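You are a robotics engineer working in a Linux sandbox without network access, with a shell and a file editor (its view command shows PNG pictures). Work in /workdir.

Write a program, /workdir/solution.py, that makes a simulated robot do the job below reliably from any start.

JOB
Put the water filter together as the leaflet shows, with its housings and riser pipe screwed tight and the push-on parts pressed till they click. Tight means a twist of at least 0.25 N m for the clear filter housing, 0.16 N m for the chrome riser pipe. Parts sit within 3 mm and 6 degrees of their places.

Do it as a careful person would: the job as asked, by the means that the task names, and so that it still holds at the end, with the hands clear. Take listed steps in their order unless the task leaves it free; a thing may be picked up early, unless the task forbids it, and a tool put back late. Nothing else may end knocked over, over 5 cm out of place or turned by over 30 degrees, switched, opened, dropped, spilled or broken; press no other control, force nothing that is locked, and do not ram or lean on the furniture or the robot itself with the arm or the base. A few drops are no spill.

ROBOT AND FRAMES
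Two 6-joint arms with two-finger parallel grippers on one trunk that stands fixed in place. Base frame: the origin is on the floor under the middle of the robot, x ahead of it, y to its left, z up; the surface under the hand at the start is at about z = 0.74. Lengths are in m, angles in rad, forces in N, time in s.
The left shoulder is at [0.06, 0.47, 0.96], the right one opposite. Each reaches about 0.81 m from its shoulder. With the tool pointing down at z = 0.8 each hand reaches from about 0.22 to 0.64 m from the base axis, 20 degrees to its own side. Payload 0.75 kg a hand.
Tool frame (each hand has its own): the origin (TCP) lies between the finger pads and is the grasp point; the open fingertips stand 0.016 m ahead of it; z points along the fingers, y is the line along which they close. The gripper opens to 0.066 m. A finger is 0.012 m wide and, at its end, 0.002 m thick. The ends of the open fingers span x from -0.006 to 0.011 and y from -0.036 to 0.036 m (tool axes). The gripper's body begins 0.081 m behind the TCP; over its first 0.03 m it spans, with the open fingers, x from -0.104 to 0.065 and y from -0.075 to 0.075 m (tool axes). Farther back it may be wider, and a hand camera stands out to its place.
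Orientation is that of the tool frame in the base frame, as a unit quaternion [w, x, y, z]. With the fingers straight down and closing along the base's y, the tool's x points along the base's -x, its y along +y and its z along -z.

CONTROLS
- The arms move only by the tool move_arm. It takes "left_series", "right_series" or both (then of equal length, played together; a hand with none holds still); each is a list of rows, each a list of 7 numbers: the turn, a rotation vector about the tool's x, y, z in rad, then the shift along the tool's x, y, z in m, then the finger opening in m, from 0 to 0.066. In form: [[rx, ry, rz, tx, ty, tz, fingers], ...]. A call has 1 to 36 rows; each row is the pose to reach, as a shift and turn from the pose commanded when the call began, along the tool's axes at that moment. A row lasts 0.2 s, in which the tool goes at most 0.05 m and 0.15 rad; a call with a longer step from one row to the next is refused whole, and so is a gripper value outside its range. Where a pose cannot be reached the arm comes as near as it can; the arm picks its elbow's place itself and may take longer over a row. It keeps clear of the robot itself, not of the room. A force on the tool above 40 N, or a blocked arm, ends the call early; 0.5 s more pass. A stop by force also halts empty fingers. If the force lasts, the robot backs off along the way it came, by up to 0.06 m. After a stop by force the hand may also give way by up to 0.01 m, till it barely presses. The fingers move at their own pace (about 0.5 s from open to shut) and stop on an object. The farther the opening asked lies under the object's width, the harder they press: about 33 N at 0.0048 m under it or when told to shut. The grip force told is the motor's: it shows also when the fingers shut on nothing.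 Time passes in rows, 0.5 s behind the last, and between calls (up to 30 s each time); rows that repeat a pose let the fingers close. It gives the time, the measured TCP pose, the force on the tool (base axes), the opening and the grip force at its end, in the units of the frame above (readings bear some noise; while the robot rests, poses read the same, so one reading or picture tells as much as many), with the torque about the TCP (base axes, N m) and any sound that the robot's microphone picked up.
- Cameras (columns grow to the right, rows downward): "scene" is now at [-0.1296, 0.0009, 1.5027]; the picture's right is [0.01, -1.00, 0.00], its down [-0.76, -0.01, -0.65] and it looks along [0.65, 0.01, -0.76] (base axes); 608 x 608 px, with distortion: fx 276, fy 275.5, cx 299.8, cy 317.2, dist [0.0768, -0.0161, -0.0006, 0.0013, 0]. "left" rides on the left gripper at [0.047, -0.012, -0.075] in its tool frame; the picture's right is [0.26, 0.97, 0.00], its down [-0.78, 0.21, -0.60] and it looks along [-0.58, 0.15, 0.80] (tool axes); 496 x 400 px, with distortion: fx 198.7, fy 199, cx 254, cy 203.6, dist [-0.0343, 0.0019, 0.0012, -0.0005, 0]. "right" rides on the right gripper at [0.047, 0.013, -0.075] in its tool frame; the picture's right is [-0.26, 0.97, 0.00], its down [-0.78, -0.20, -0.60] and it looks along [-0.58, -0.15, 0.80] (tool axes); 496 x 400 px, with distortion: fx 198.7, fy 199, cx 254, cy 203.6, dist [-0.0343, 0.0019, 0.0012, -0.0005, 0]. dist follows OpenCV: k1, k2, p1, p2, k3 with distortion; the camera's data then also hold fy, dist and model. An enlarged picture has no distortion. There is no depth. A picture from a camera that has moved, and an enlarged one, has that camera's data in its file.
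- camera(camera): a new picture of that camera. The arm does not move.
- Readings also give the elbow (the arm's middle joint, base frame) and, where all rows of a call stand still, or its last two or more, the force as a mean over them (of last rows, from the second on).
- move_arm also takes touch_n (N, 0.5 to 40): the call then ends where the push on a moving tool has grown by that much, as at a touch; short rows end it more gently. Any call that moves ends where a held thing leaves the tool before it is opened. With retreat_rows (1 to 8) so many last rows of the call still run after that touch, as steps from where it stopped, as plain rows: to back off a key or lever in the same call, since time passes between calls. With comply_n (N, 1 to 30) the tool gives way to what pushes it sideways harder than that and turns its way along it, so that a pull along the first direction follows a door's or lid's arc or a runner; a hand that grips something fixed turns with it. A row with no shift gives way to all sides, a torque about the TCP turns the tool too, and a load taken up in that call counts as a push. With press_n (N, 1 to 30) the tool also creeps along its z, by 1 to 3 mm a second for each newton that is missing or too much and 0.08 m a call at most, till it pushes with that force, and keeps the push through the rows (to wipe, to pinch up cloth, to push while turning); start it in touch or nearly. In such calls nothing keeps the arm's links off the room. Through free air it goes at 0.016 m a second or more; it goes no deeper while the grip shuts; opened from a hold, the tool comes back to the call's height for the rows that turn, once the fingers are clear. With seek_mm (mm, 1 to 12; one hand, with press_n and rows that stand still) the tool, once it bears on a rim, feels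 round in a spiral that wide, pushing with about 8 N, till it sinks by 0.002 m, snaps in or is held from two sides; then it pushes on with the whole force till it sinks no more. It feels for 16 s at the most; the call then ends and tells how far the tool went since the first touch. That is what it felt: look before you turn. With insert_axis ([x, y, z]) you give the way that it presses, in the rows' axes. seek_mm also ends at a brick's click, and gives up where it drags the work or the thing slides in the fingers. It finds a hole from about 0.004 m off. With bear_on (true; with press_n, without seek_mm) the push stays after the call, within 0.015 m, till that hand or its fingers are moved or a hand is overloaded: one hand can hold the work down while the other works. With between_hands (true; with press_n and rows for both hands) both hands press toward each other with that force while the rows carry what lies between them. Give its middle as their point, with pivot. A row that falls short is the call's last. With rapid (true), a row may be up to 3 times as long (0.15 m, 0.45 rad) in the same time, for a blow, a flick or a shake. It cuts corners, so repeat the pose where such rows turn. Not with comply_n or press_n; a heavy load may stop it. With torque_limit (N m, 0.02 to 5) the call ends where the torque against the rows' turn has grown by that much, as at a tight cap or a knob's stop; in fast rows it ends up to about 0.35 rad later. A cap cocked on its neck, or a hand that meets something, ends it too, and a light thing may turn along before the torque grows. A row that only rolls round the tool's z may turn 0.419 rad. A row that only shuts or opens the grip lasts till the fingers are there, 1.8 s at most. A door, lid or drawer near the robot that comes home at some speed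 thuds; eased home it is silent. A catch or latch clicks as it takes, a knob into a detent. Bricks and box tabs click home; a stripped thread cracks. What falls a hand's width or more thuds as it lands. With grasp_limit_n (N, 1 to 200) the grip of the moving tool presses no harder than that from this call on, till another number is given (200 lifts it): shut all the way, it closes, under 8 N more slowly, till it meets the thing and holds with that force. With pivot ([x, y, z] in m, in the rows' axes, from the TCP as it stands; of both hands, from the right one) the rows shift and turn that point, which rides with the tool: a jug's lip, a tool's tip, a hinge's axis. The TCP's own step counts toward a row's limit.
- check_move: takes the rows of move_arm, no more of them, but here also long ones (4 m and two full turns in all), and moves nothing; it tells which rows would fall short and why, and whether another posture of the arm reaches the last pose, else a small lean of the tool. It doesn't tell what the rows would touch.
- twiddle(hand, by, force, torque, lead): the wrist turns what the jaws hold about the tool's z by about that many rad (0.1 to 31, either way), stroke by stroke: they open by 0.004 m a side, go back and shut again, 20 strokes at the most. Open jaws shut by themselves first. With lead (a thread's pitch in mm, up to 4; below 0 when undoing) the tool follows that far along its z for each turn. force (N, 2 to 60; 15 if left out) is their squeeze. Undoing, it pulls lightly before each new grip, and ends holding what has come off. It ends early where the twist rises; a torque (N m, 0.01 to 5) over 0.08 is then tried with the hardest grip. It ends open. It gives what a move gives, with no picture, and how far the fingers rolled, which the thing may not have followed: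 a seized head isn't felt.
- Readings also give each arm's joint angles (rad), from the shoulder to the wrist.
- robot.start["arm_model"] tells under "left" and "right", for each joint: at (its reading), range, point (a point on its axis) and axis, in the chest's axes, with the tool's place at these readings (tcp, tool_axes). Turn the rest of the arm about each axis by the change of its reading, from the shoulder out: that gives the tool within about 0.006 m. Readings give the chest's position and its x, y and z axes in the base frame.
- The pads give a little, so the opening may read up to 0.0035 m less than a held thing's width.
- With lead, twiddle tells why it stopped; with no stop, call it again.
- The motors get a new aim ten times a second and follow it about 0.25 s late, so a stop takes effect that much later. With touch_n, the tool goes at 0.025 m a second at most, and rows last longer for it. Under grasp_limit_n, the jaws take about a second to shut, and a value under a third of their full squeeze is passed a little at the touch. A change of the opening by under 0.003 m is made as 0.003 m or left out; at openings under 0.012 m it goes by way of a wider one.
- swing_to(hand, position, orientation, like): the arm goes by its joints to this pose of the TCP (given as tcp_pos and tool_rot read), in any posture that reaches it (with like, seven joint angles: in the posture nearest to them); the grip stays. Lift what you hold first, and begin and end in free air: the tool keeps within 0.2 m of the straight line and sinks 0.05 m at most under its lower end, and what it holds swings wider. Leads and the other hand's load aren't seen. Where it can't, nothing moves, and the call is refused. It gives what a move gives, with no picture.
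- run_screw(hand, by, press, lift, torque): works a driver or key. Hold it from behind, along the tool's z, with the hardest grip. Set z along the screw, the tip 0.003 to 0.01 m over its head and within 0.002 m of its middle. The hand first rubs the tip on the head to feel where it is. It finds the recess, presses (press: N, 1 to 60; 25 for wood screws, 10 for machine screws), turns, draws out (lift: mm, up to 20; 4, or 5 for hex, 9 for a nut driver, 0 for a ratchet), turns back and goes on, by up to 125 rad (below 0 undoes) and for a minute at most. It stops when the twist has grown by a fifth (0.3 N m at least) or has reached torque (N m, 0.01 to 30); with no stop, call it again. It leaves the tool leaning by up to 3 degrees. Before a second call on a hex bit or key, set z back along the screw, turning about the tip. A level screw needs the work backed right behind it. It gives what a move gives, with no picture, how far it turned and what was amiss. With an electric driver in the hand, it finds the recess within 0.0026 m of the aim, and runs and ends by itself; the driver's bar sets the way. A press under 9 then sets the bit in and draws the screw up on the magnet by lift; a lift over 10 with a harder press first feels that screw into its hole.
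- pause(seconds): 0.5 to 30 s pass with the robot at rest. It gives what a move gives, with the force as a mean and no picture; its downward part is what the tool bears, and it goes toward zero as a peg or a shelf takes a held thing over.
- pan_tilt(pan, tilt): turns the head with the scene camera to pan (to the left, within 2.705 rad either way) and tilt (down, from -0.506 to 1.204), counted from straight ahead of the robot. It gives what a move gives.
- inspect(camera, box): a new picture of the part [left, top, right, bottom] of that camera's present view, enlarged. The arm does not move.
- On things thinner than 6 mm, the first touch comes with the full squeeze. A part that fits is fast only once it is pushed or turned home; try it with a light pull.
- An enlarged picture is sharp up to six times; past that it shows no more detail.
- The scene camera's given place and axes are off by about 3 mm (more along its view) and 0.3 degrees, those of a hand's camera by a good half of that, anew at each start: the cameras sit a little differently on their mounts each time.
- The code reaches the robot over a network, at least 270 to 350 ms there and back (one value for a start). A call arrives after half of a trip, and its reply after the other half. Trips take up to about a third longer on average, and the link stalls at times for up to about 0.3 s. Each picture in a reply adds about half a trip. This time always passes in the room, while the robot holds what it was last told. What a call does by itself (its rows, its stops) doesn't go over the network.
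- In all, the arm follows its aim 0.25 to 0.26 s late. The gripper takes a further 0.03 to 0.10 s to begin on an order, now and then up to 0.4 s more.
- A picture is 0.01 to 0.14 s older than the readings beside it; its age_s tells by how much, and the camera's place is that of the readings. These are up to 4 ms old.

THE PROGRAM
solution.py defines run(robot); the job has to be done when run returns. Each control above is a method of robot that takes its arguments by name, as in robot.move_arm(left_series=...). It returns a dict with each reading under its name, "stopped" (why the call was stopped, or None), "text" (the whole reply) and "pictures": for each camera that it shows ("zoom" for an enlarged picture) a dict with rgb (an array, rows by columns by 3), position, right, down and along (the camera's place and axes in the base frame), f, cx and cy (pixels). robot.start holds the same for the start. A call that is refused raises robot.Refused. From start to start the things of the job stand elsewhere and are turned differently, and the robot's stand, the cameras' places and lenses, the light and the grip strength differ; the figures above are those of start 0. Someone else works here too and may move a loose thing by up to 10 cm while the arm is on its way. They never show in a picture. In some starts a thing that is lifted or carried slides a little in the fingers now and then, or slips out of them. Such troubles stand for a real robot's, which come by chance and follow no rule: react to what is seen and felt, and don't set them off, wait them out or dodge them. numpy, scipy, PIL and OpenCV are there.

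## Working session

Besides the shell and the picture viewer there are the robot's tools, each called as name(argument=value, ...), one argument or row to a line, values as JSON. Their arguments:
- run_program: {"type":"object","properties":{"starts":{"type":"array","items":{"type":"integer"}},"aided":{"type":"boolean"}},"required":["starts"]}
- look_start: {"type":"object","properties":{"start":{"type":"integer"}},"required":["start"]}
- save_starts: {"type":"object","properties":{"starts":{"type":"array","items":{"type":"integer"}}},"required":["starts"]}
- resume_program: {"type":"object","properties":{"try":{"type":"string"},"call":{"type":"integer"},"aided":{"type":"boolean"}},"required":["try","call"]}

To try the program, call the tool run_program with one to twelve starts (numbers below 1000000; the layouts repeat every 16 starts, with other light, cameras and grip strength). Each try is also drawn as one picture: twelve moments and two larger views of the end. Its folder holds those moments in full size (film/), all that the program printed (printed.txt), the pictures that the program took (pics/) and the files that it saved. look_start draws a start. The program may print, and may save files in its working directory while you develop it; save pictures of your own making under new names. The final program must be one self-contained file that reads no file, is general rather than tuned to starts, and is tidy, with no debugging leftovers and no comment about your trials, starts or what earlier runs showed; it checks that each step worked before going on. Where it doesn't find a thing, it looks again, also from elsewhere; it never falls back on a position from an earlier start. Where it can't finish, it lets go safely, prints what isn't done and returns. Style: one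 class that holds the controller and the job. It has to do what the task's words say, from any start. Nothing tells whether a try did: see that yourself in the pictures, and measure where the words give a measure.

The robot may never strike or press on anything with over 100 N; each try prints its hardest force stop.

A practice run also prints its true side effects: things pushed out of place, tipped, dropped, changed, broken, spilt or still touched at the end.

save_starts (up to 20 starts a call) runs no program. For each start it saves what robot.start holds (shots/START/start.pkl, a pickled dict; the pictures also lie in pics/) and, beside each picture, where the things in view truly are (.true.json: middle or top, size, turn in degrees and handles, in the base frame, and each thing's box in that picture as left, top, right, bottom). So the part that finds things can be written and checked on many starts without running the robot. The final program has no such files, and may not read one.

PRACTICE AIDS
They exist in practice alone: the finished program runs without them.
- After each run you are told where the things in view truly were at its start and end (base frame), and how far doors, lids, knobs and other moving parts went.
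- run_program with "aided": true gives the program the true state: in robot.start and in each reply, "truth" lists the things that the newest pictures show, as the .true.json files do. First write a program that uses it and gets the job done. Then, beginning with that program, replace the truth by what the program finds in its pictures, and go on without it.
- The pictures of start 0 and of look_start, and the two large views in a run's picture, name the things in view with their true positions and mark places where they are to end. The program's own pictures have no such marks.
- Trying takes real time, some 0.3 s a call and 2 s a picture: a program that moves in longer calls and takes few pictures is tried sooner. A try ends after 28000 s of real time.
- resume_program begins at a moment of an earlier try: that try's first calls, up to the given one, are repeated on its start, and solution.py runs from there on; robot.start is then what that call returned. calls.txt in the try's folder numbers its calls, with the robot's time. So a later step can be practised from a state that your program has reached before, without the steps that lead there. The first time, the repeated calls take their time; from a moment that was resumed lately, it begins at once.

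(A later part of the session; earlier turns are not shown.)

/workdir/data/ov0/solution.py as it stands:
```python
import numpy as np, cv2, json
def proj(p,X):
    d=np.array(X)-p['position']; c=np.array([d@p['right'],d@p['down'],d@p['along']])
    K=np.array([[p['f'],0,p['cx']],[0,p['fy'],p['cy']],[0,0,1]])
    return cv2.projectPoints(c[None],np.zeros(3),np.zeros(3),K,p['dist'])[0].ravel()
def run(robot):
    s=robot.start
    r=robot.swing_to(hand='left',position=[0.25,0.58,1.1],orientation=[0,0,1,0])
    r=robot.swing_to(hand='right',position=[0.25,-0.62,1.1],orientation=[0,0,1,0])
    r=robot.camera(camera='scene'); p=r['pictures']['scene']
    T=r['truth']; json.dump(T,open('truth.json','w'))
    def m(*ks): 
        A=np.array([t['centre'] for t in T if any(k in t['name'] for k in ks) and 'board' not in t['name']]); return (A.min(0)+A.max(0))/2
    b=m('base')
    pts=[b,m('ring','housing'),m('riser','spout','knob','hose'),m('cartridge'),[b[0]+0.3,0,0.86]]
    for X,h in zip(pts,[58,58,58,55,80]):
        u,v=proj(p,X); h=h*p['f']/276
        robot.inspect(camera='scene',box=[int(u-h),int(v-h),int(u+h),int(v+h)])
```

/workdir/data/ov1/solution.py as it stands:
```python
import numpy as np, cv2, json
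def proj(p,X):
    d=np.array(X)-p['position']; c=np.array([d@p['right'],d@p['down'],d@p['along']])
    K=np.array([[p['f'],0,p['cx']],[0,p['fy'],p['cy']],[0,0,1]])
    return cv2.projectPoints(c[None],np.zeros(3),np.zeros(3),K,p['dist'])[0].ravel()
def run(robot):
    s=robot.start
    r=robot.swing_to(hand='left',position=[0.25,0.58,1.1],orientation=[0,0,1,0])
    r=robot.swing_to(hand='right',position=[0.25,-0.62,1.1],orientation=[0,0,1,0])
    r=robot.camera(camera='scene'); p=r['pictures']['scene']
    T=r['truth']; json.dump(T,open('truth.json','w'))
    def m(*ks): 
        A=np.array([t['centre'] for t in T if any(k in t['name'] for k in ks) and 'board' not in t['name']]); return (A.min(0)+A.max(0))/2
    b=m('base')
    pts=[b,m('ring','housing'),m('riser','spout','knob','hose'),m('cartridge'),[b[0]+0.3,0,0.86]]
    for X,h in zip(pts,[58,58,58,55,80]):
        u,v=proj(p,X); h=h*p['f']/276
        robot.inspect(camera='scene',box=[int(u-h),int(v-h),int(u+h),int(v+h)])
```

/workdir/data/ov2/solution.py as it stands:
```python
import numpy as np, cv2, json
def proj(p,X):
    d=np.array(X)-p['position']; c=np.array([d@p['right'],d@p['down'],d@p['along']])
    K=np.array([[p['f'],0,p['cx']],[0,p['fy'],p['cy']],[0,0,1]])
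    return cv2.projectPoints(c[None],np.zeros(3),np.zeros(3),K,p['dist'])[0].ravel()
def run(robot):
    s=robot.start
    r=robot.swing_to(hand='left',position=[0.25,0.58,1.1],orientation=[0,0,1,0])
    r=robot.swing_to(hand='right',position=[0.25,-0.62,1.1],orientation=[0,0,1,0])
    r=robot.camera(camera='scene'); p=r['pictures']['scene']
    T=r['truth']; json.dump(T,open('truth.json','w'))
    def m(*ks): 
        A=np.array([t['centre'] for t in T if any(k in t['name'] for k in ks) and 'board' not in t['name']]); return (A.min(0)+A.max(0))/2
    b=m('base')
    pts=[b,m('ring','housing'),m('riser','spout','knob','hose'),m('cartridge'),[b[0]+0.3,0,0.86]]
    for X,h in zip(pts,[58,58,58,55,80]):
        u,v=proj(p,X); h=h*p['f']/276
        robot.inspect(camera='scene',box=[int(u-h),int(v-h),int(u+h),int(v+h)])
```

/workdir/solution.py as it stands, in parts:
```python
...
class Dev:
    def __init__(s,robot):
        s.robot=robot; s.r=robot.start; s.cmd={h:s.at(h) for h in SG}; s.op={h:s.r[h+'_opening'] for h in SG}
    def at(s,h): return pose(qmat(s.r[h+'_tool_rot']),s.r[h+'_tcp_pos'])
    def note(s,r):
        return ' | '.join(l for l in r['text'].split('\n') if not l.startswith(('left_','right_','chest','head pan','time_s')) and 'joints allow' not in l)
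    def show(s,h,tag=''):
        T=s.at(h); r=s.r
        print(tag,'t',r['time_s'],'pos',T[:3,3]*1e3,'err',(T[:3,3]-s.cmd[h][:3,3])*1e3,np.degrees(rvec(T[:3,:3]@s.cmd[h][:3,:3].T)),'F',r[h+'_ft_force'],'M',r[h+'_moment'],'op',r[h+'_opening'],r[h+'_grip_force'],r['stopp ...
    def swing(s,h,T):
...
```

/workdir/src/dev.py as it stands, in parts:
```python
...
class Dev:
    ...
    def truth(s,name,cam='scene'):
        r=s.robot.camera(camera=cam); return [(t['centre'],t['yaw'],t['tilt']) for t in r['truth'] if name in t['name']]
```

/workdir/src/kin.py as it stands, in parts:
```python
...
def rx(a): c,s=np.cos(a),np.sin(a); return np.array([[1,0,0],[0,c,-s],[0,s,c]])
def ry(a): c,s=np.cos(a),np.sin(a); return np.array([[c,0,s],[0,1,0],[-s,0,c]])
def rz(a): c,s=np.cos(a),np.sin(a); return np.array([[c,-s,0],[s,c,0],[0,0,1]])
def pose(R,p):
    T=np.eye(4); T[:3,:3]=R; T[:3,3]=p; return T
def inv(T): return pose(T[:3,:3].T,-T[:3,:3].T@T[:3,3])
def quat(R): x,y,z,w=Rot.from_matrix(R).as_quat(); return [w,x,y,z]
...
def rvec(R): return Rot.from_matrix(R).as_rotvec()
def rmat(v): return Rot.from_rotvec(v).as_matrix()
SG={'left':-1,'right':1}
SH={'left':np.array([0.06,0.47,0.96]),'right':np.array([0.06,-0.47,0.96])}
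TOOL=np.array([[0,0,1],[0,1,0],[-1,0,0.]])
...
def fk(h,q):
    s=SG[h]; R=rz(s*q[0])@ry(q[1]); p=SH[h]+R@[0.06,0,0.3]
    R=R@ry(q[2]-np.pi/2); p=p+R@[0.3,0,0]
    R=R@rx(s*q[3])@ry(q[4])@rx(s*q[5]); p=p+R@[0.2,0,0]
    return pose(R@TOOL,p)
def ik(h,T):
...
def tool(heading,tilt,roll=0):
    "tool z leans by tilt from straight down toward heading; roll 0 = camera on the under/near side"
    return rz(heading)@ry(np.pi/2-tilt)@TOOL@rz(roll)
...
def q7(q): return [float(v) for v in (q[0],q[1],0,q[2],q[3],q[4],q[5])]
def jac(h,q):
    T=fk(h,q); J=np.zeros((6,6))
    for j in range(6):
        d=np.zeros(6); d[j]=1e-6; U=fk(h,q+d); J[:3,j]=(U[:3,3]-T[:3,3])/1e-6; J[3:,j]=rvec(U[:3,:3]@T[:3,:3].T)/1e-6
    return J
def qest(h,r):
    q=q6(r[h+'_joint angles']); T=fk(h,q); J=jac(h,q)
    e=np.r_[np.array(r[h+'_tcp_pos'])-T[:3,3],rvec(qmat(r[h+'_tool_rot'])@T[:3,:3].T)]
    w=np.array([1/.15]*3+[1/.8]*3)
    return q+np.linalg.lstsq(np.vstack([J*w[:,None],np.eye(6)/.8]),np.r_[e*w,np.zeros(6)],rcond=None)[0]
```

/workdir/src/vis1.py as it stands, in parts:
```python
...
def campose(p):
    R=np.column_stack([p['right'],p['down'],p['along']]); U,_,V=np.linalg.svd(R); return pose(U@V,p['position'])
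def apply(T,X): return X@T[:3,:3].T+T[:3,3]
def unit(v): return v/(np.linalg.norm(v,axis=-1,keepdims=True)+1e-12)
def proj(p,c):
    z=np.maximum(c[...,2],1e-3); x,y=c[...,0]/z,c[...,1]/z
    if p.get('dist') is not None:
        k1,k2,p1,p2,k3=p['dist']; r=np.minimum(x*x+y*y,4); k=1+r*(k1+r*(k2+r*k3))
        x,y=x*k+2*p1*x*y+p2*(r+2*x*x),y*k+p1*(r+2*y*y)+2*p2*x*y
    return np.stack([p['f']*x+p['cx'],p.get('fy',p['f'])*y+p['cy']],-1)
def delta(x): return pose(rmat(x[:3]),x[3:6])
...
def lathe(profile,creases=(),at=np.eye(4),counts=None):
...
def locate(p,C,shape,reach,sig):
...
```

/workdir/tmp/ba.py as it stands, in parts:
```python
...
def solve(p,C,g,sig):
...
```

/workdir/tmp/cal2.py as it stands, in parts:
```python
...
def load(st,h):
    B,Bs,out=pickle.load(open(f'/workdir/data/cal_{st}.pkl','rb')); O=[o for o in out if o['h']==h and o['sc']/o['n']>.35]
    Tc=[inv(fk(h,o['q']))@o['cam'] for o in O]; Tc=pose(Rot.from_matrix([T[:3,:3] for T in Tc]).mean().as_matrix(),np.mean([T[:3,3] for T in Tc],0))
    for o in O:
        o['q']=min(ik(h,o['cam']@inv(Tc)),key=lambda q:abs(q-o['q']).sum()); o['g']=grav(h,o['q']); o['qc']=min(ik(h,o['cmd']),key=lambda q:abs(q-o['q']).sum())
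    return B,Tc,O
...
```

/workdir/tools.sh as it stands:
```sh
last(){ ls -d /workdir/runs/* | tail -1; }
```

```bash
cd /workdir; . tools.sh; cat $(last)/printed.txt
```

```text
up 3.0 c-q [  0.3 -30.7  -1.4  -2.7   1.1   5.5] pos [-6.8 17.3 -1.1]
dn 4.0 c-q [  0.9  -3.3 -17.1  -1.4  -6.8  -3.8] pos [-4.7  5.5 -7.8]
up 5.0 c-q [ -1.9 -32.3   4.4   1.4  -2.    0.6] pos [-6.3 16.1 -0.2]
dn 6.0 c-q [  3.3  -2.4 -17.2  -6.5  -5.4   1.4] pos [-4.2  5.7 -7.2]
up 7.0 c-q [ -1.3 -34.8   3.9  -1.9   1.8   2.9] pos [-6.1 15.7 -1.3]
dn 8.1 c-q [  1.5  -2.6 -19.9  -2.8  -1.4  -2.2] pos [-4.4  5.4 -8. ]
up 10.1 c-q [ -1.8 -30.6  -2.4  -0.3   3.8   2.2] pos [-7.1 16.6 -1.2]
dn 12.1 c-q [  3.4  -1.5 -21.8  -6.4   2.1   1.7] pos [-4.2  5.8 -7.8]
up 14.2 c-q [ -2.1 -35.9   4.2   5.   -3.5  -1.5] pos [-6.4 16.7 -2.1]
dn 16.2 c-q [  2.6  -5.7 -13.3  -1.2  -7.1  -3. ] pos [-3.3  5.3 -7.7]
up 18.2 c-q [  1.  -33.7   1.    0.3   0.2   2.5] pos [-5.9 17.5 -1.8]
dn 20.2 c-q [  4.1  -4.6 -14.6  -6.3  -5.   -0.2] pos [-3.2  5.3 -7.5]
pause 21.5 c-q [  3.6  -4.6 -14.2  -4.4  -4.3   0.3] pos [-3.   5.1 -7.4]
pause 22.9 c-q [  3.5  -5.4 -13.   -4.5  -4.6   0.2] pos [-2.9  4.9 -7.3]
pause 24.7 c-q [  3.4  -5.2 -13.   -4.2  -3.4   0.1] pos [-2.8  4.7 -7.1]
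pause 27.5 c-q [  3.3  -5.8 -11.5  -4.2  -3.8   0.1] pos [-2.6  4.4 -7. ]
pause 32.3 c-q [ 3.4 -7.3 -9.7 -3.9 -3.4  0.1] pos [-2.2  4.1 -7.1]
pause 41.2 c-q [ 3.5 -8.4 -8.6 -4.4 -2.3  1.3] pos [-1.9  3.7 -7.2]
same 42.2 c-q [ 3.5 -8.8 -8.4 -4.4 -2.3  1.3] pos [-1.9  3.7 -7.3]
same 43.2 c-q [ 3.5 -8.8 -8.4 -4.4 -2.3  1.3] pos [-1.9  3.7 -7.3]
same 44.2 c-q [ 3.5 -8.8 -8.3 -4.2 -2.3  1.3] pos [-1.8  3.7 -7.3]
same 45.2 c-q [ 3.4 -9.1 -8.2 -4.2 -2.1  1.2] pos [-1.8  3.6 -7.4]
up 46.3 c-q [  0.  -32.9   3.8   1.5  -1.9   5.4] pos [-5.8 16.9 -0.7]
slow dn 48.7 c-q [ -0.7  -4.7 -14.8   6.   -4.9 -11.1] pos [-3.8  4.8 -7.6]
up 49.7 c-q [ -3.  -31.8   2.5   6.6   0.5  -0. ] pos [-6.3 16.3 -0.4]
slow dn 52.2 c-q [  1.2  -6.2 -13.5   2.2  -7.1  -3.5] pos [-3.5  5.2 -8. ]
up 53.2 c-q [ -1.8 -33.4   1.1   3.6   2.7   2.4] pos [-6.2 16.5 -1.5]
slow dn 55.6 c-q [  3.6  -7.2 -13.2  -3.8  -3.7  -2.1] pos [-2.9  5.  -8.2]
relax 56.7 c-q [  2.4  -7.2 -12.7   2.1  -3.5   1. ] pos [-2.6  4.9 -8. ]
pause 58.0 c-q [  2.3  -7.4 -11.5   2.1  -4.2   1. ] pos [-2.5  4.7 -7.7]
pause 59.3 c-q [  2.3  -7.5 -11.   -1.6  -3.5   2. ] pos [-2.6  4.2 -7.6]
pause 61.1 c-q [  2.3  -7.2 -10.7  -1.6  -3.7   2. ] pos [-2.5  4.1 -7.3]
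pause 64.0 c-q [  1.9  -6.2 -11.   -1.4  -3.2   1.8] pos [-2.6  3.9 -7. ]
pause 68.9 c-q [ 1.4 -6.2 -9.7 -0.9 -3.3  1.5] pos [-2.5  3.6 -6.6]
pause 77.7 c-q [  1.2  -5.2 -10.   -1.3  -1.6   1.5] pos [-2.5  3.4 -6. ]
```

```bash
cd /workdir; python3 - <<'EOF'
import json,numpy as np
L=np.array([.06,.47]);R=np.array([.06,-.47])
for i in range(16):
    T=json.load(open(f'data/ov{i}/truth.json')); b=[t for t in T if 'base' in t['name']][0]; c=np.array(b['centre'][:2]); y=np.radians(b['yaw']); u=np.array([np.cos(y),np.sin(y)])
    S=[c+u*x for x in (-.136,-.078,0,.078,.138)]
    f=lambda P,s:' '.join('%2.0f'%(100*np.linalg.norm(np.array(p[:2])-s)) for p in P)
    g=lambda k:[t['centre'] for t in T if k in t['name']]
    print('%2d'%i,'%.2f %5.2f %4d'%(*c,b['yaw']),'| L',f(S,L),'| R',f(S,R),'| ring',f(g('ring'),L),'hous',f(g('housing'),L),'cart',f(g('cartridge'),R),'small',f(g('riser')+g('spout')+g('knob')+g('connector'),R))
EOF
python3 -c "
from PIL import Image
W=Image.new('RGB',(1920,1040))
for i in range(16):
    import glob
    f=sorted(glob.glob(f'/workdir/data/ov{i}/pics/*_scene.png'))[-1]
    W.paste(Image.open(f).crop((110,190,500,420)).resize((480,260)),(i%4*480,i//4*260))
W.save('/workdir/tmp/a.png')"
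```

```text
 0 0.44  0.07 -168 | L 63 59 55 51 49 | R 77 72 66 61 57 | ring 31 34 39 hous 40 46 46 cart 49 53 67 small 44 35 43 50
 1 0.47 -0.02 -135 | L 64 63 63 65 66 | R 75 69 61 53 47 | ring 27 29 33 hous 40 42 44 cart 49 46 54 small 24 26 45 37
 2 0.52 -0.02   -5 | L 58 61 67 73 78 | R 57 60 65 70 74 | ring 39 41 45 hous 51 53 52 cart 53 56 69 small 47 34 44 39
 3 0.57 -0.08   25 | L 72 73 75 77 80 | R 51 57 64 72 78 | ring 45 46 48 hous 56 58 58 cart 62 76 62 small 50 37 45 56
 4 0.54 -0.06 -168 | L 79 75 71 67 65 | R 75 70 63 56 51 | ring 37 40 45 hous 49 52 56 cart 52 55 66 small 49 43 32 40
 5 0.53  0.02  172 | L 77 72 65 59 55 | R 77 73 68 64 61 | ring 37 42 47 hous 48 53 57 cart 74 65 66 small 51 31 44 32
 6 0.37  0.03 -112 | L 48 50 54 59 63 | R 72 67 59 51 45 | ring 24 27 31 hous 37 39 42 33 cart 50 60 56 small 32 39 32 38
 7 0.49  0.14 -174 | L 65 60 54 49 45 | R 84 80 74 70 66 | ring 30 31 33 hous 43 43 45 37 cart 67 52 62 small 44 37 29 46
 8 0.48 -0.07  160 | L 80 75 68 62 57 | R 65 62 58 55 54 | ring 33 35 39 hous 46 43 50 cart 65 62 62 small 47 35 36 27
 9 0.45 -0.04  -23 | L 52 57 64 71 76 | R 55 56 58 61 64 | ring 33 36 40 hous 46 48 51 cart 62 50 62 small 48 28 41 38
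10 0.46  0.04   23 | L 56 57 59 62 65 | R 53 58 65 72 77 | ring 30 32 35 hous 39 41 47 38 cart 66 58 55 small 30 27 36 38
11 0.47  0.08 -134 | L 59 58 57 57 58 | R 82 77 69 61 55 | ring 31 32 34 hous 44 44 41 38 cart 54 49 65 small 33 38 45 49
12 0.48 -0.03  163 | L 77 72 65 59 54 | R 68 64 61 58 56 | ring 32 37 43 hous 43 47 49 cart 65 53 63 small 32 41 40 40
13 0.44  0.01  147 | L 73 67 60 52 47 | R 64 62 61 61 61 | ring 32 36 41 hous 42 47 51 cart 70 49 56 small 50 38 42 42
14 0.44 -0.03  170 | L 73 69 63 57 54 | R 66 63 58 55 52 | ring 27 27 30 hous 36 40 42 34 cart 59 59 49 small 42 39 37 31
15 0.45  0.08   76 | L 63 60 55 52 50 | R 55 61 68 75 81 | ring 32 33 35 hous 45 41 47 cart 66 51 71 small 51 30 38 42
```

View /workdir/tmp/a.png

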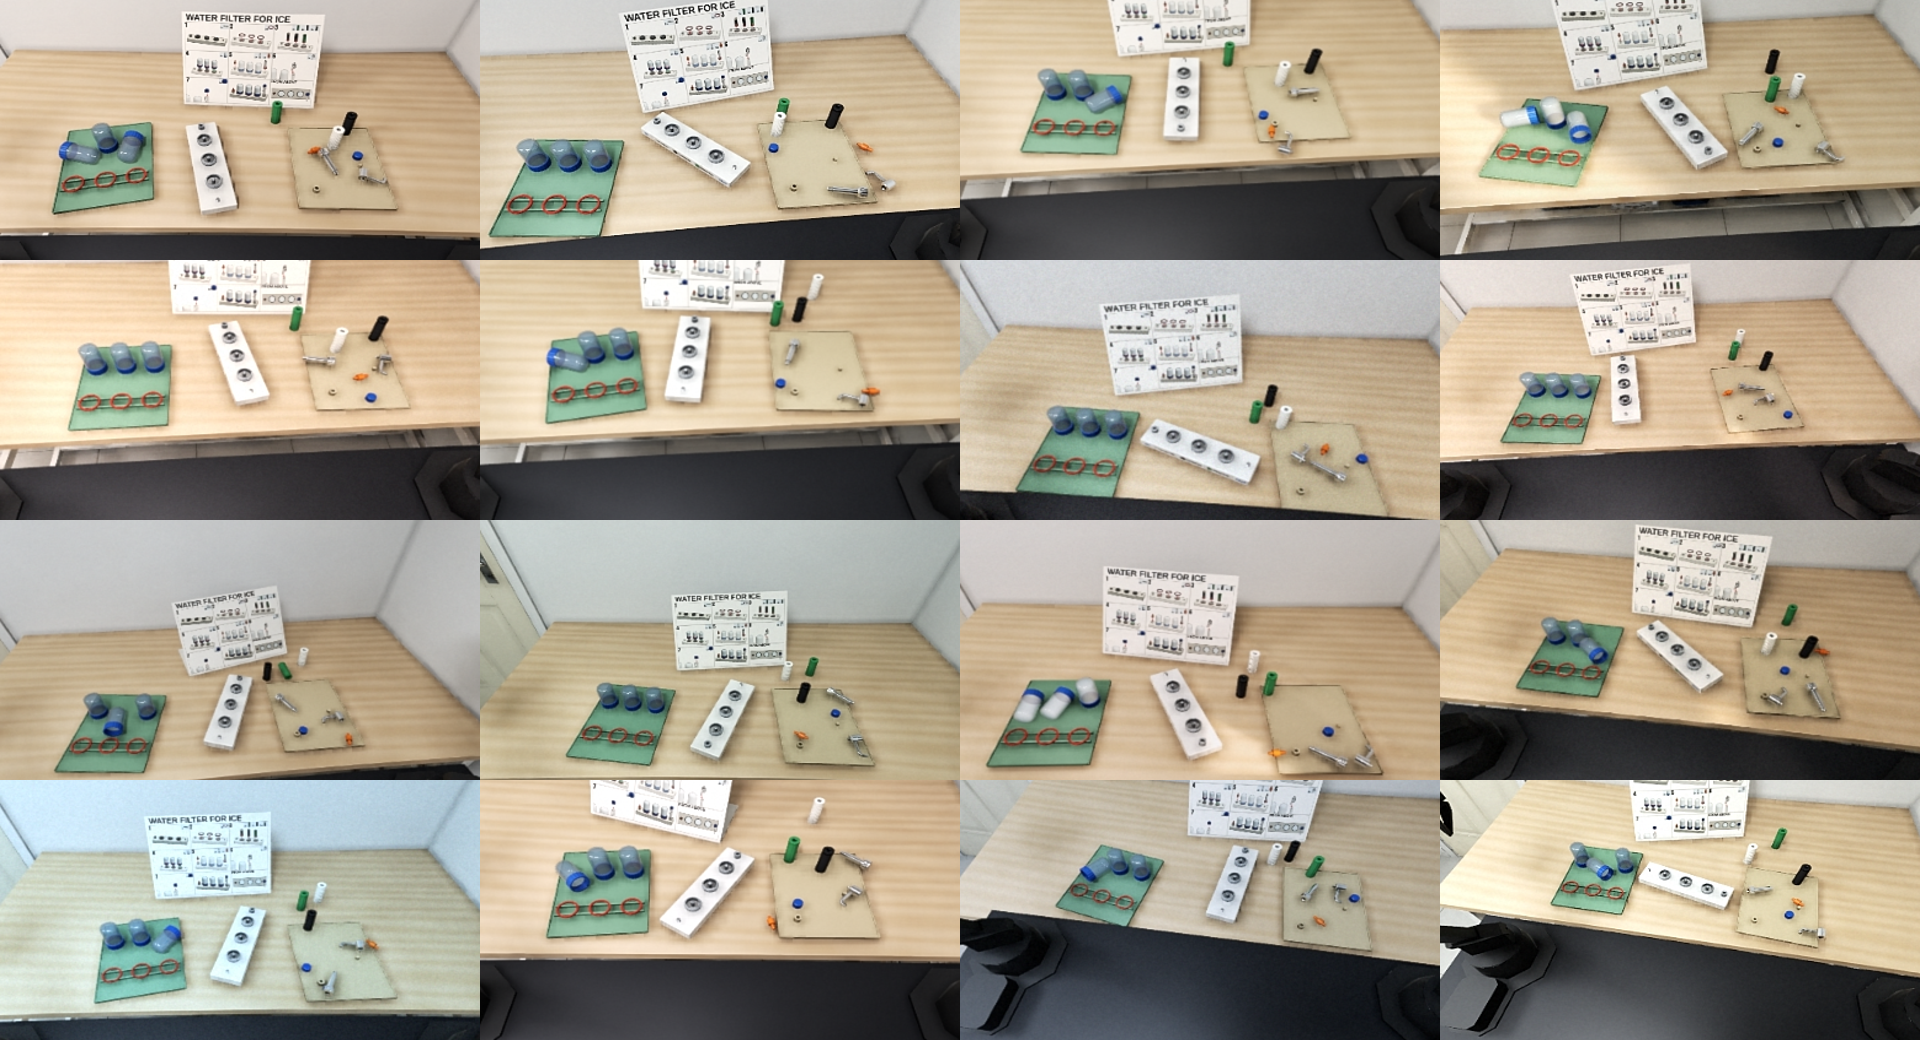

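```bash
cd /workdir; cat > src/core.py <<'EOF'
import pickle,time
np.set_printoptions(precision=1,suppress=True,linewidth=190)
Z=np.array([0,0,1.])
def frames(h,q):
    s=SG[h]; R=rz(s*q[0]); ax=[np.array([0,0,s]),R[:,1],R[:,1]]; R=R@ry(q[1]); e=SH[h]+R@[0.06,0,0.3]
    R=R@ry(q[2]-np.pi/2); p=e+R@[.3,0,0]; ax+=[s*R[:,0]]; R=R@rx(s*q[3]); ax+=[R[:,1]]; R=R@ry(q[4]); ax+=[s*R[:,0]]
    return np.array(ax),np.array([SH[h],SH[h],e,p,p,p]),R@rx(s*q[5])@TOOL
def slack(h,q):
    ax,pt,R=frames(h,q); M=[(.8,pt[1]+.75*(pt[2]-pt[1]),1),(.75,pt[2]+.62*(pt[3]-pt[2]),2),(.85,pt[3]+R@[-.01,0,.085],5)]
    g=np.array([sum(ax[j]@np.cross(c-pt[j],-9.81*m*Z) for m,c,k in M if k>=j) for j in range(6)])
    return (np.array([0,4.2,0,0,0,0])-np.array([0,3.15,1.7,12,12,12])*g)/1000,(np.array([1.7,7.4,5,4,4.8,2.8])+np.array([0,.85,.6,0,0,0])*abs(g))/1000
def near(h,T,q):
    return min(ik(h,T),key=lambda a:abs(a-q).sum(),default=None)
def at(x=0,y=0,z=0): return pose(np.eye(3),[x,y,z])
def base_shape():
    boss=[(0,31),(21.3,31),(21.3,42),(19,43.8),(17.16,43.8),(17.16,32),(4.96,32),(4.96,46),(3,48),(0,48)]
    Ls=[lathe(boss,(4,7),at(k*.078)) for k in (-1,0,1)]
    Ls.append(lathe([(0,31),(9.9,31),(9.9,44),(6.5,44),(4.42,42.2),(4.42,33),(0,33)],(4,),at(-.136)))
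    Ls.append(lathe([(0,31),(5.1,31),(5.1,40),(3.5,41.7),(0,41.7)],(),at(.138)))
    return dict(lathes=Ls,slab=np.array([158,45.22,32.1,7.7])/1000)
class Core:
    def __init__(s,robot):
        s.robot=robot; s.r=robot.start; s.q={h:qest(h,s.r) for h in SG}; s.cmd={h:fk(h,s.q[h]) for h in SG}; s.op={h:s.r[h+'_opening'] for h in SG}
        s.mount={h:inv(s.cmd[h])@campose(s.r['pictures'][h]) for h in SG}; s.bias={h:np.zeros(6) for h in SG}
        s.slot={'scene':3,'left':9,'right':21}
        sig=np.r_[1,1,1,[.005]*3,.003,.003,.005,[.012,.008,.012,.015,.03,.015,.003,.003,.003,.0015,.0015,.002]*2]
        s.x=np.zeros(33); s.x[[13,25]]=.025; s.P=np.diag(sig**2); s.shape=base_shape()
    def off(s,h,x=None): return (s.x if x is None else x)[s.slot[h]:][:6]
    def tcp(s,h): return fk(h,s.q[h]+s.off(h))
    def base(s,x=None): x=s.x if x is None else x; return pose(rz(x[2]),[x[0],x[1],.74])
    def cam(s,p,x=None):
        x=s.x if x is None else x; h=p['name']; k=s.slot[h]
        if h=='scene': return p['rig']@delta(x[k:k+6])@p['lens']
        return fk(h,p['q']+x[k:k+6])@s.mount[h]@delta(x[k+6:k+12])@p['lens']
    def picture(s,name,box=None):
        r=s.robot.camera(camera=name); p=r['pictures'][name]; s.truth=r.get('truth'); p.update(name=name,rig=campose(p),lens=np.eye(4))
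        if name!='scene':
            p['q']=near(name,p['rig']@inv(s.mount[name]),s.q[name]); s.q[name]=p['q']
            dark=(cv2.blur(p['rgb'].max(2),(3,3))<75).astype(np.uint8); n,lab=cv2.connectedComponents(dark)
            p['mask']=cv2.dilate(np.isin(lab,[k for k in (lab[330,5],lab[395,480],lab[395,30]) if k]).astype(np.uint8),np.ones((9,9)))>0
        return p
    def zoom(s,p,X,size):
        c=apply(inv(s.cam(p)),X); u=proj(p,c); r=max(size/2*p['f']/np.linalg.norm(c),40)
        z=s.robot.inspect(camera=p['name'],box=[int(max(0,u[0]-r)),int(max(0,u[1]-r)),int(u[0]+r),int(u[1]+r)])['pictures']['zoom']
        z.update(name=p['name'],rig=p['rig'],lens=pose(p['rig'][:3,:3].T@campose(z)[:3,:3],[0,0,0]),q=p.get('q')); return z
    def sight(s,p,reach=30):
        def pred(x): return inv(s.cam(p,x))@s.base(x)
        sig=np.array([.04]*3+[.007]*3) if p['name']!='scene' else np.array([.01]*3+[.006]*3)
        C,sc,n,cov=locate(p,pred(s.x),s.shape,reach,sig)
        if n<40 or sc<.3*n: print('no sight',sc,n); return False
        def err(x): D=C@inv(pred(x)); return np.r_[rvec(D[:3,:3]),D[:3,3]]
        R=cov*9+np.diag([.001]*3+[.0002]*3)**2; x=s.x.copy(); e0=err(x)
        for it in range(2):
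            e=err(x); H=np.array([(e-err(x+d*1e-6))/1e-6 for d in np.eye(len(x))]).T; S=H@s.P@H.T+R; K=s.P@H.T@np.linalg.inv(S); v=e+H@(x-s.x); x=s.x+K@v
        s.x=x; s.P=s.P-K@S@K.T; s.P=(s.P+s.P.T)/2
        print('sight',p['name'],'%.2f'%(sc/n),n,'chi %.1f'%(v@np.linalg.solve(S,v)),'e',e0*1e3,'base',s.x[:2]*1e3,'%.2f'%np.degrees(s.x[2]))
        return True
    def read(s,r):
        s.r=r; s.q={h:qest(h,r) for h in SG}; return r
    def swing(s,h,T,like=None):
        q=min(ik(h,T),key=lambda q:abs(q[3])) if like is None else near(h,T,like)
        q=q-s.off(h); q=q+slack(h,q)[0]; U=fk(h,q)
        s.read(s.robot.swing_to(hand=h,position=[float(v) for v in U[:3,3]],orientation=quat(U[:3,:3]),like=q7(q))); s.cmd[h]=U
    def send(s,h,Q,ops=None,**kw):
        rows=[]
        for k,q in enumerate(Q):
            D=inv(s.cmd[h])@fk(h,q); rows.append([float(v) for v in (*rvec(D[:3,:3]),*D[:3,3],s.op[h] if ops is None else ops[k])])
        s.read(s.robot.move_arm(**{h+'_series':rows},**kw)); s.cmd[h]=fk(h,Q[-1]); s.op[h]=rows[-1][6]
        if s.r['stopped'] or 'press_n' in kw: s.cmd[h]=fk(h,s.q[h])
        return s.r
    def follow(s,h,path,op=None,hold=0,learn=True,**kw):
        q=s.q[h]; Q=[]; c,w=slack(h,q); qc=near(h,s.cmd[h],q); side=np.clip((qc-q-c-s.bias[h])/w,-1,1)
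        for T in path:
            n=near(h,T,q+s.off(h))-s.off(h); side=np.clip(side+(n-q)/.0006,-1,1); q=n; c,w=slack(h,q); Q.append(q+c+s.bias[h]+side*w)
        if op is not None: s.op[h]=op
        s.send(h,Q+Q[-1:]*hold,**kw)
        if learn and not s.r['stopped']: s.bias[h]=np.clip(s.bias[h]+.4*(q-s.q[h]),-.008,.008)
        return s.r
    def line(s,A,B,step=.02,turn=.1):
        v=rvec(B[:3,:3]@A[:3,:3].T); d=B[:3,3]-A[:3,3]; n=int(max(2,np.ceil(np.linalg.norm(d)/step),np.ceil(np.linalg.norm(v)/turn)))
        return [pose(rmat(v*k/n)@A[:3,:3],A[:3,3]+d*k/n) for k in range(1,n+1)]
    def move(s,h,T,step=.02,**kw): return s.follow(h,s.line(s.tcp(h),T,step),**kw)
    def settle(s,h,T,tol=.0005,tries=4):
        for k in range(tries):
            if np.linalg.norm(s.tcp(h)[:3,3]-T[:3,3])<tol: break
            s.move(h,T)
    def grip(s,h,op,**kw):
        s.op[h]=op; return s.send(h,[near(h,s.cmd[h],s.q[h])],**kw)
    def note(s):
        return ' | '.join(l for l in s.r['text'].split('\n') if not l.startswith(('left_','right_','chest','head pan','time_s')) and 'joints allow' not in l)
    def show(s,h,tag='',T=None):
        r=s.r; U=s.tcp(h)
        print(tag,'t',r['time_s'],'pos',U[:3,3]*1e3,*(() if T is None else ('err',(U[:3,3]-T[:3,3])*1e3,np.degrees(rvec(U[:3,:3]@T[:3,:3].T)))),'F',r[h+'_ft_force'],'M',r[h+'_moment'],'op',r[h+'_opening'],r[h+'_grip_force'],s.note())
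    def find(s,name): return [t for t in s.truth if name in t['name']]
    def tell(s,name,cam='scene'):
        s.picture(cam); print('  truth',[(t['centre'],t['yaw'],t['tilt']) for t in s.find(name)])
    def park(s,h): s.swing(h,pose(tool(0,0),[0.25,-SG[h]*0.6,1.1]))
    def begin(s,hands=('left','right')):
        for h in SG: s.park(h)
        p=s.picture('scene'); s.first=s.truth; t=s.find('base')[0]; s.x[:3]=[*t['centre'][:2],np.radians(t['yaw'])]; s.P[:3,:3]=np.eye(3)*.01**2
        s.sight(s.zoom(p,s.base()[:3,3],.36))
        for h in hands:
            B=s.base()[:3,3]+.04*Z; hd=np.arctan2(*(B-SH[h])[1::-1]); poses=[]
            for roll,dh,tilt in ((0,0,.3),(1.5,.6,.6),(-1.5,-.6,.6),(2.7,0,.9)):
                R=tool(hd+dh,tilt,roll); M=s.mount[h]
                for dist in (.2,.24,.28,.32):
                    T=pose(R,B-R@(M[:3,3]+M[:3,:3]@unit(np.array([0,-.5,1]))*dist))
                    if T[2,3]>.88 and any(abs(q[3])<1.8 and q[2]>.6 for q in ik(h,T)): poses.append(T); break
            for T in poses: s.swing(h,T); s.sight(s.picture(h))
            s.park(h)
            print(h,'cal',s.x[s.slot[h]:][:12]*1e3,'sd',np.sqrt(np.diag(s.P))[s.slot[h]:][:12]*1e3)
EOF
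cat > mk.sh <<'EOF'
cd /workdir; (cat src/kin.py; grep -v '^from kin' src/vis1.py; cat src/core.py src/$1.py) > solution.py; python3 -m py_compile solution.py
EOF
cat > src/exp7.py <<'EOF'
def run(robot):
    s=Core(robot); s.begin(('left',)); h='left'; rng=np.random.default_rng(0)
    E=[]
    for k in range(8):
        P=np.array([rng.uniform(.3,.55),rng.uniform(-.0,.3),.9]); hd=np.arctan2(*(P-SH[h])[1::-1]); T=pose(tool(hd+rng.uniform(-.5,.5),rng.uniform(.2,.6)),P)
        if not ik(h,at(z=.04)@T): continue
        s.swing(h,at(z=.04)@T); o=[]
        for U in (T,T,T,at(.002,-.001)@T,at(.002,-.001)@T,at(.002,-.001,-.012)@T):
            s.move(h,U); o.append((s.tcp(h)-U)[:3,3]*1e3)
        print(s.q[h],*o,s.bias[h]*1e3)
    # press on the plate with shut fingers
    B=s.base(); log=[]
    for tilt,dh in ((0.05,0),(.7,0),(.6,.9)):
        P=apply(B,np.array([.039,.028,.032])); hd=np.arctan2(*(P-SH[h])[1::-1]); R=tool(hd+dh,tilt); T=pose(R,P-R@[0,0,.016])
        s.swing(h,at(z=.06)@T); s.move(h,at(z=.01)@T,op=0); s.settle(h,at(z=.01)@T); s.show(h,'hover',at(z=.01)@T); s.sight(s.picture(h),10)
        x,Pc=s.x.copy(),s.P.copy()
        for d in (0.003,0,-.003,-.01,-.02,-.03,-.04,-.05):
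            q=near(h,at(z=d)@T,s.q[h])-s.off(h); c,w=slack(h,q); side=np.sign(q-(near(h,at(z=d+.005)@T,s.q[h])-s.off(h)))
            qc=q+c+side*w; s.send(h,[qc,qc,qc]); s.show(h,'d%.0f'%(d*1e3),T); 
            J=jac(h,s.q[h]); print('     c-q',(qc-s.q[h]-c)*1e3,'tau*10',J.T@np.r_[s.r[h+'_ft_force'],s.r[h+'_moment']]*10)
            if s.r['stopped']: break
            if d in (-.01,-.03,-.05): s.sight(s.picture(h),10); print('     doff',(s.x-x)[9:15]*1e3); s.x,s.P=x.copy(),Pc.copy()
        s.send(h,[near(h,at(z=d)@T,s.q[h]) for d in (-.02,.01,.04,.06)])
        s.tell('base')
EOF
bash mk.sh exp7
```

```text
(no output)
```

run_program(
  starts=[0],
  aided=true,
)

```text
start 0: the program ran to its end; ended at 150 s after 112 calls; force stops 3, the hardest at 42 N; side effects: none; picture: runs/012_start0/film.png
truly, at the start (base frame, m): white filter base middle [0.436, 0.074, 0.764], turned -168.0 degrees; red seal ring middle [0.362, 0.417, 0.757], turned 101.0 degrees; white sediment cartridge middle [0.511, -0.276, 0.788], turned 48.0 degrees; red seal ring middle [0.377, 0.34, 0.757], turned 101.0 degrees; black carbon cartridge middle [0.573, -0.324, 0.788], turned 89.0 degrees; red seal ring middle [0.391, 0.264, 0.757], turned 101.0 degrees; green mineral cartridge middle [0.632, -0.122, 0.78], turned 44.0 degrees; clear filter housing middle [0.457, 0.421, 0.774], turned -16.0 degrees; clear filter housing middle [0.505, 0.364, 0.793], turned 101.0 degrees; clear filter housing middle [0.481, 0.295, 0.774], turned 90.0 degrees; chrome riser pipe middle [0.441, -0.253, 0.759], turned -98.0 degrees; chrome swivel spout middle [0.387, -0.354, 0.757], turned -108.0 degrees; blue tap knob middle [0.47, -0.336, 0.756], turned 129.0 degrees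; orange hose connector middle [0.49, -0.22, 0.757], turned 30.0 degrees; green housing board middle [0.446, 0.353, 0.747], turned -79.0 degrees; beige cartridge board middle [0.445, -0.275, 0.751], turned -90.0 degrees
truly, at the end (base frame, m): white filter base middle [0.436, 0.074, 0.764], turned -168.0 degrees; red seal ring middle [0.362, 0.417, 0.757], turned 101.0 degrees; white sediment cartridge middle [0.511, -0.276, 0.788], turned 48.0 degrees; red seal ring middle [0.377, 0.34, 0.757], turned 101.0 degrees; black carbon cartridge middle [0.573, -0.324, 0.788], turned 89.0 degrees; red seal ring middle [0.391, 0.264, 0.757], turned 101.0 degrees; green mineral cartridge middle [0.632, -0.122, 0.78], turned 44.0 degrees; clear filter housing middle [0.457, 0.421, 0.774], turned -16.0 degrees; clear filter housing middle [0.505, 0.364, 0.793], turned 101.0 degrees; clear filter housing middle [0.481, 0.295, 0.774], turned 90.0 degrees; chrome riser pipe middle [0.441, -0.253, 0.759], turned -98.0 degrees; chrome swivel spout middle [0.387, -0.354, 0.757], turned -108.0 degrees; blue tap knob middle [0.47, -0.336, 0.756], turned 129.0 degrees; orange hose connector middle [0.49, -0.22, 0.757], turned 30.0 degrees; green housing board middle [0.446, 0.353, 0.747], turned -79.0 degrees; beige cartridge board middle [0.445, -0.275, 0.751], turned -90.0 degrees
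 [389.   36.6 796.3] err [-0.  -2.3  1.1] [-0.3  0.  -0.2] F [-2.4, 4.8, 2.6] M [0.26, -0.07, 0.15] op 0.0 0.0 stops so far: 2, the hardest at 42 N
sight left 0.54 85 chi 10.0 e [-2.4 -6.9 -6.1 -0.4  0.1 -0.6] base [431.4  75. ] -167.56
d3 t 137.7 pos [390.2  35.6 791.1] err [ 1.2 -3.2  5.9] [-0.6 -0.4 -0.1] F [-1.2, 3.6, 3.0] M [-0.17, 0.11, -0.05] op 0.0 0.0 stops so far: 2, the hardest at 42 N
     c-q [-1.2 15.9 -1.   2.7 -1.3 -4.1] tau*10 [ -5.9 -11.    3.2   0.5   5.2   0.6]
d0 t 139.2 pos [390.6  36.2 788.7] err [ 1.6 -2.7  3.5] [-0.4 -0.6 -0. ] F [-1.8, 2.7, 4.2] M [0.13, 0.04, 0.14] op 0.0 0.6 stops so far: 2, the hardest at 42 N
     c-q [-1.4 16.5 -0.8  5.4 -5.5 -4.7] tau*10 [ -2.3 -16.    0.2  -0.2   7.    0.4]
d-3 t 140.6 pos [390.9  35.9 788.7] err [ 1.9 -3.   3.5] [-0.4 -0.8 -0.2] F [-4.4, 6.8, 8.4] M [0.19, 0.05, 0.17] op 0.0002 0.7 stops so far: 2, the hardest at 42 N
     c-q [-2.2 22.  -1.1  7.2 -9.3 -1.2] tau*10 [ -4.5 -30.    5.3   0.   15.4   0.3]
d-10 t 142.0 pos [391.6  34.2 788.5] err [ 2.6 -4.7  3.3] [-0.4 -1.4 -0.4] F [-6.6, 10.2, 14.8] M [0.3, 0.1, 0.19] op 0.0007 2.3 stops so far: 2, the hardest at 42 N
     c-q [ -5.2  32.6   0.9  12.9 -17.9   0.6] tau*10 [ -6.  -56.8   1.4  -2.   23.   -0.2]
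sight left 0.50 81 chi 6.2 e [ 1.8 -5.5 -3.9 -0.1  0.4 -0.2] base [431.7  75. ] -167.57
     doff [-0.5  0.6 -0.9  1.   0.6 -1.2]
d-20 t 144.1 pos [393.9  30.5 788.4] err [ 4.9 -8.4  3.2] [-1.1 -1.9 -0.9] F [-9.4, 12.7, 23.3] M [0.44, -0.04, 0.15] op 0.0011 3.2 stops so far: 2, the hardest at 42 N
     c-q [ -3.9  49.5   4.1  11.7 -17.   14.3] tau*10 [ -1.2 -97.5 -11.9  -7.1  28.3  -1.4]
d-30 t 145.5 pos [395.8  26.8 788.2] err [  6.8 -12.1   3. ] [-1.7 -2.4 -1.1] F [-11.0, 16.9, 30.1] M [0.46, 0.08, 0.26] op 0.0013 4.8 stops so far: 2, the hardest at 42 N
     c-q [ -4.2  64.9   9.8   8.5 -21.6  23.2] tau*10 [  -8.9 -127.7  -17.1   -8.7   36.7   -0.6]
sight left 0.51 75 chi 7.1 e [ 8.4 -3.9  5.2 -0.5  0.  -0.5] base [431.7  74.9] -167.57
     doff [-0.4  0.2 -0.8  0.6  0.7 -0.8]
d-40 t 147.3 pos [397.8  24.7 788.8] err [  8.8 -14.2   3.6] [-2.  -2.9 -1.4] F [-0.4, 0.5, 2.1] M [-0.1, -0.08, -0.16] op 0.0 0.2 stops so far: 3, the hardest at 42 N | stopped in row 2 (left hand): the force on the tool passed its limit at 40 N (the readings are from after the stop); the commanded pose is now the measured one
     c-q [ -3.9  84.7   9.2   7.4 -28.1  36.5] tau*10 [  1.7 -11.8  -5.5  -2.4  -0.6  -0.7]
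  truth [([0.436, 0.074, 0.764], -168.0, 0)]
```

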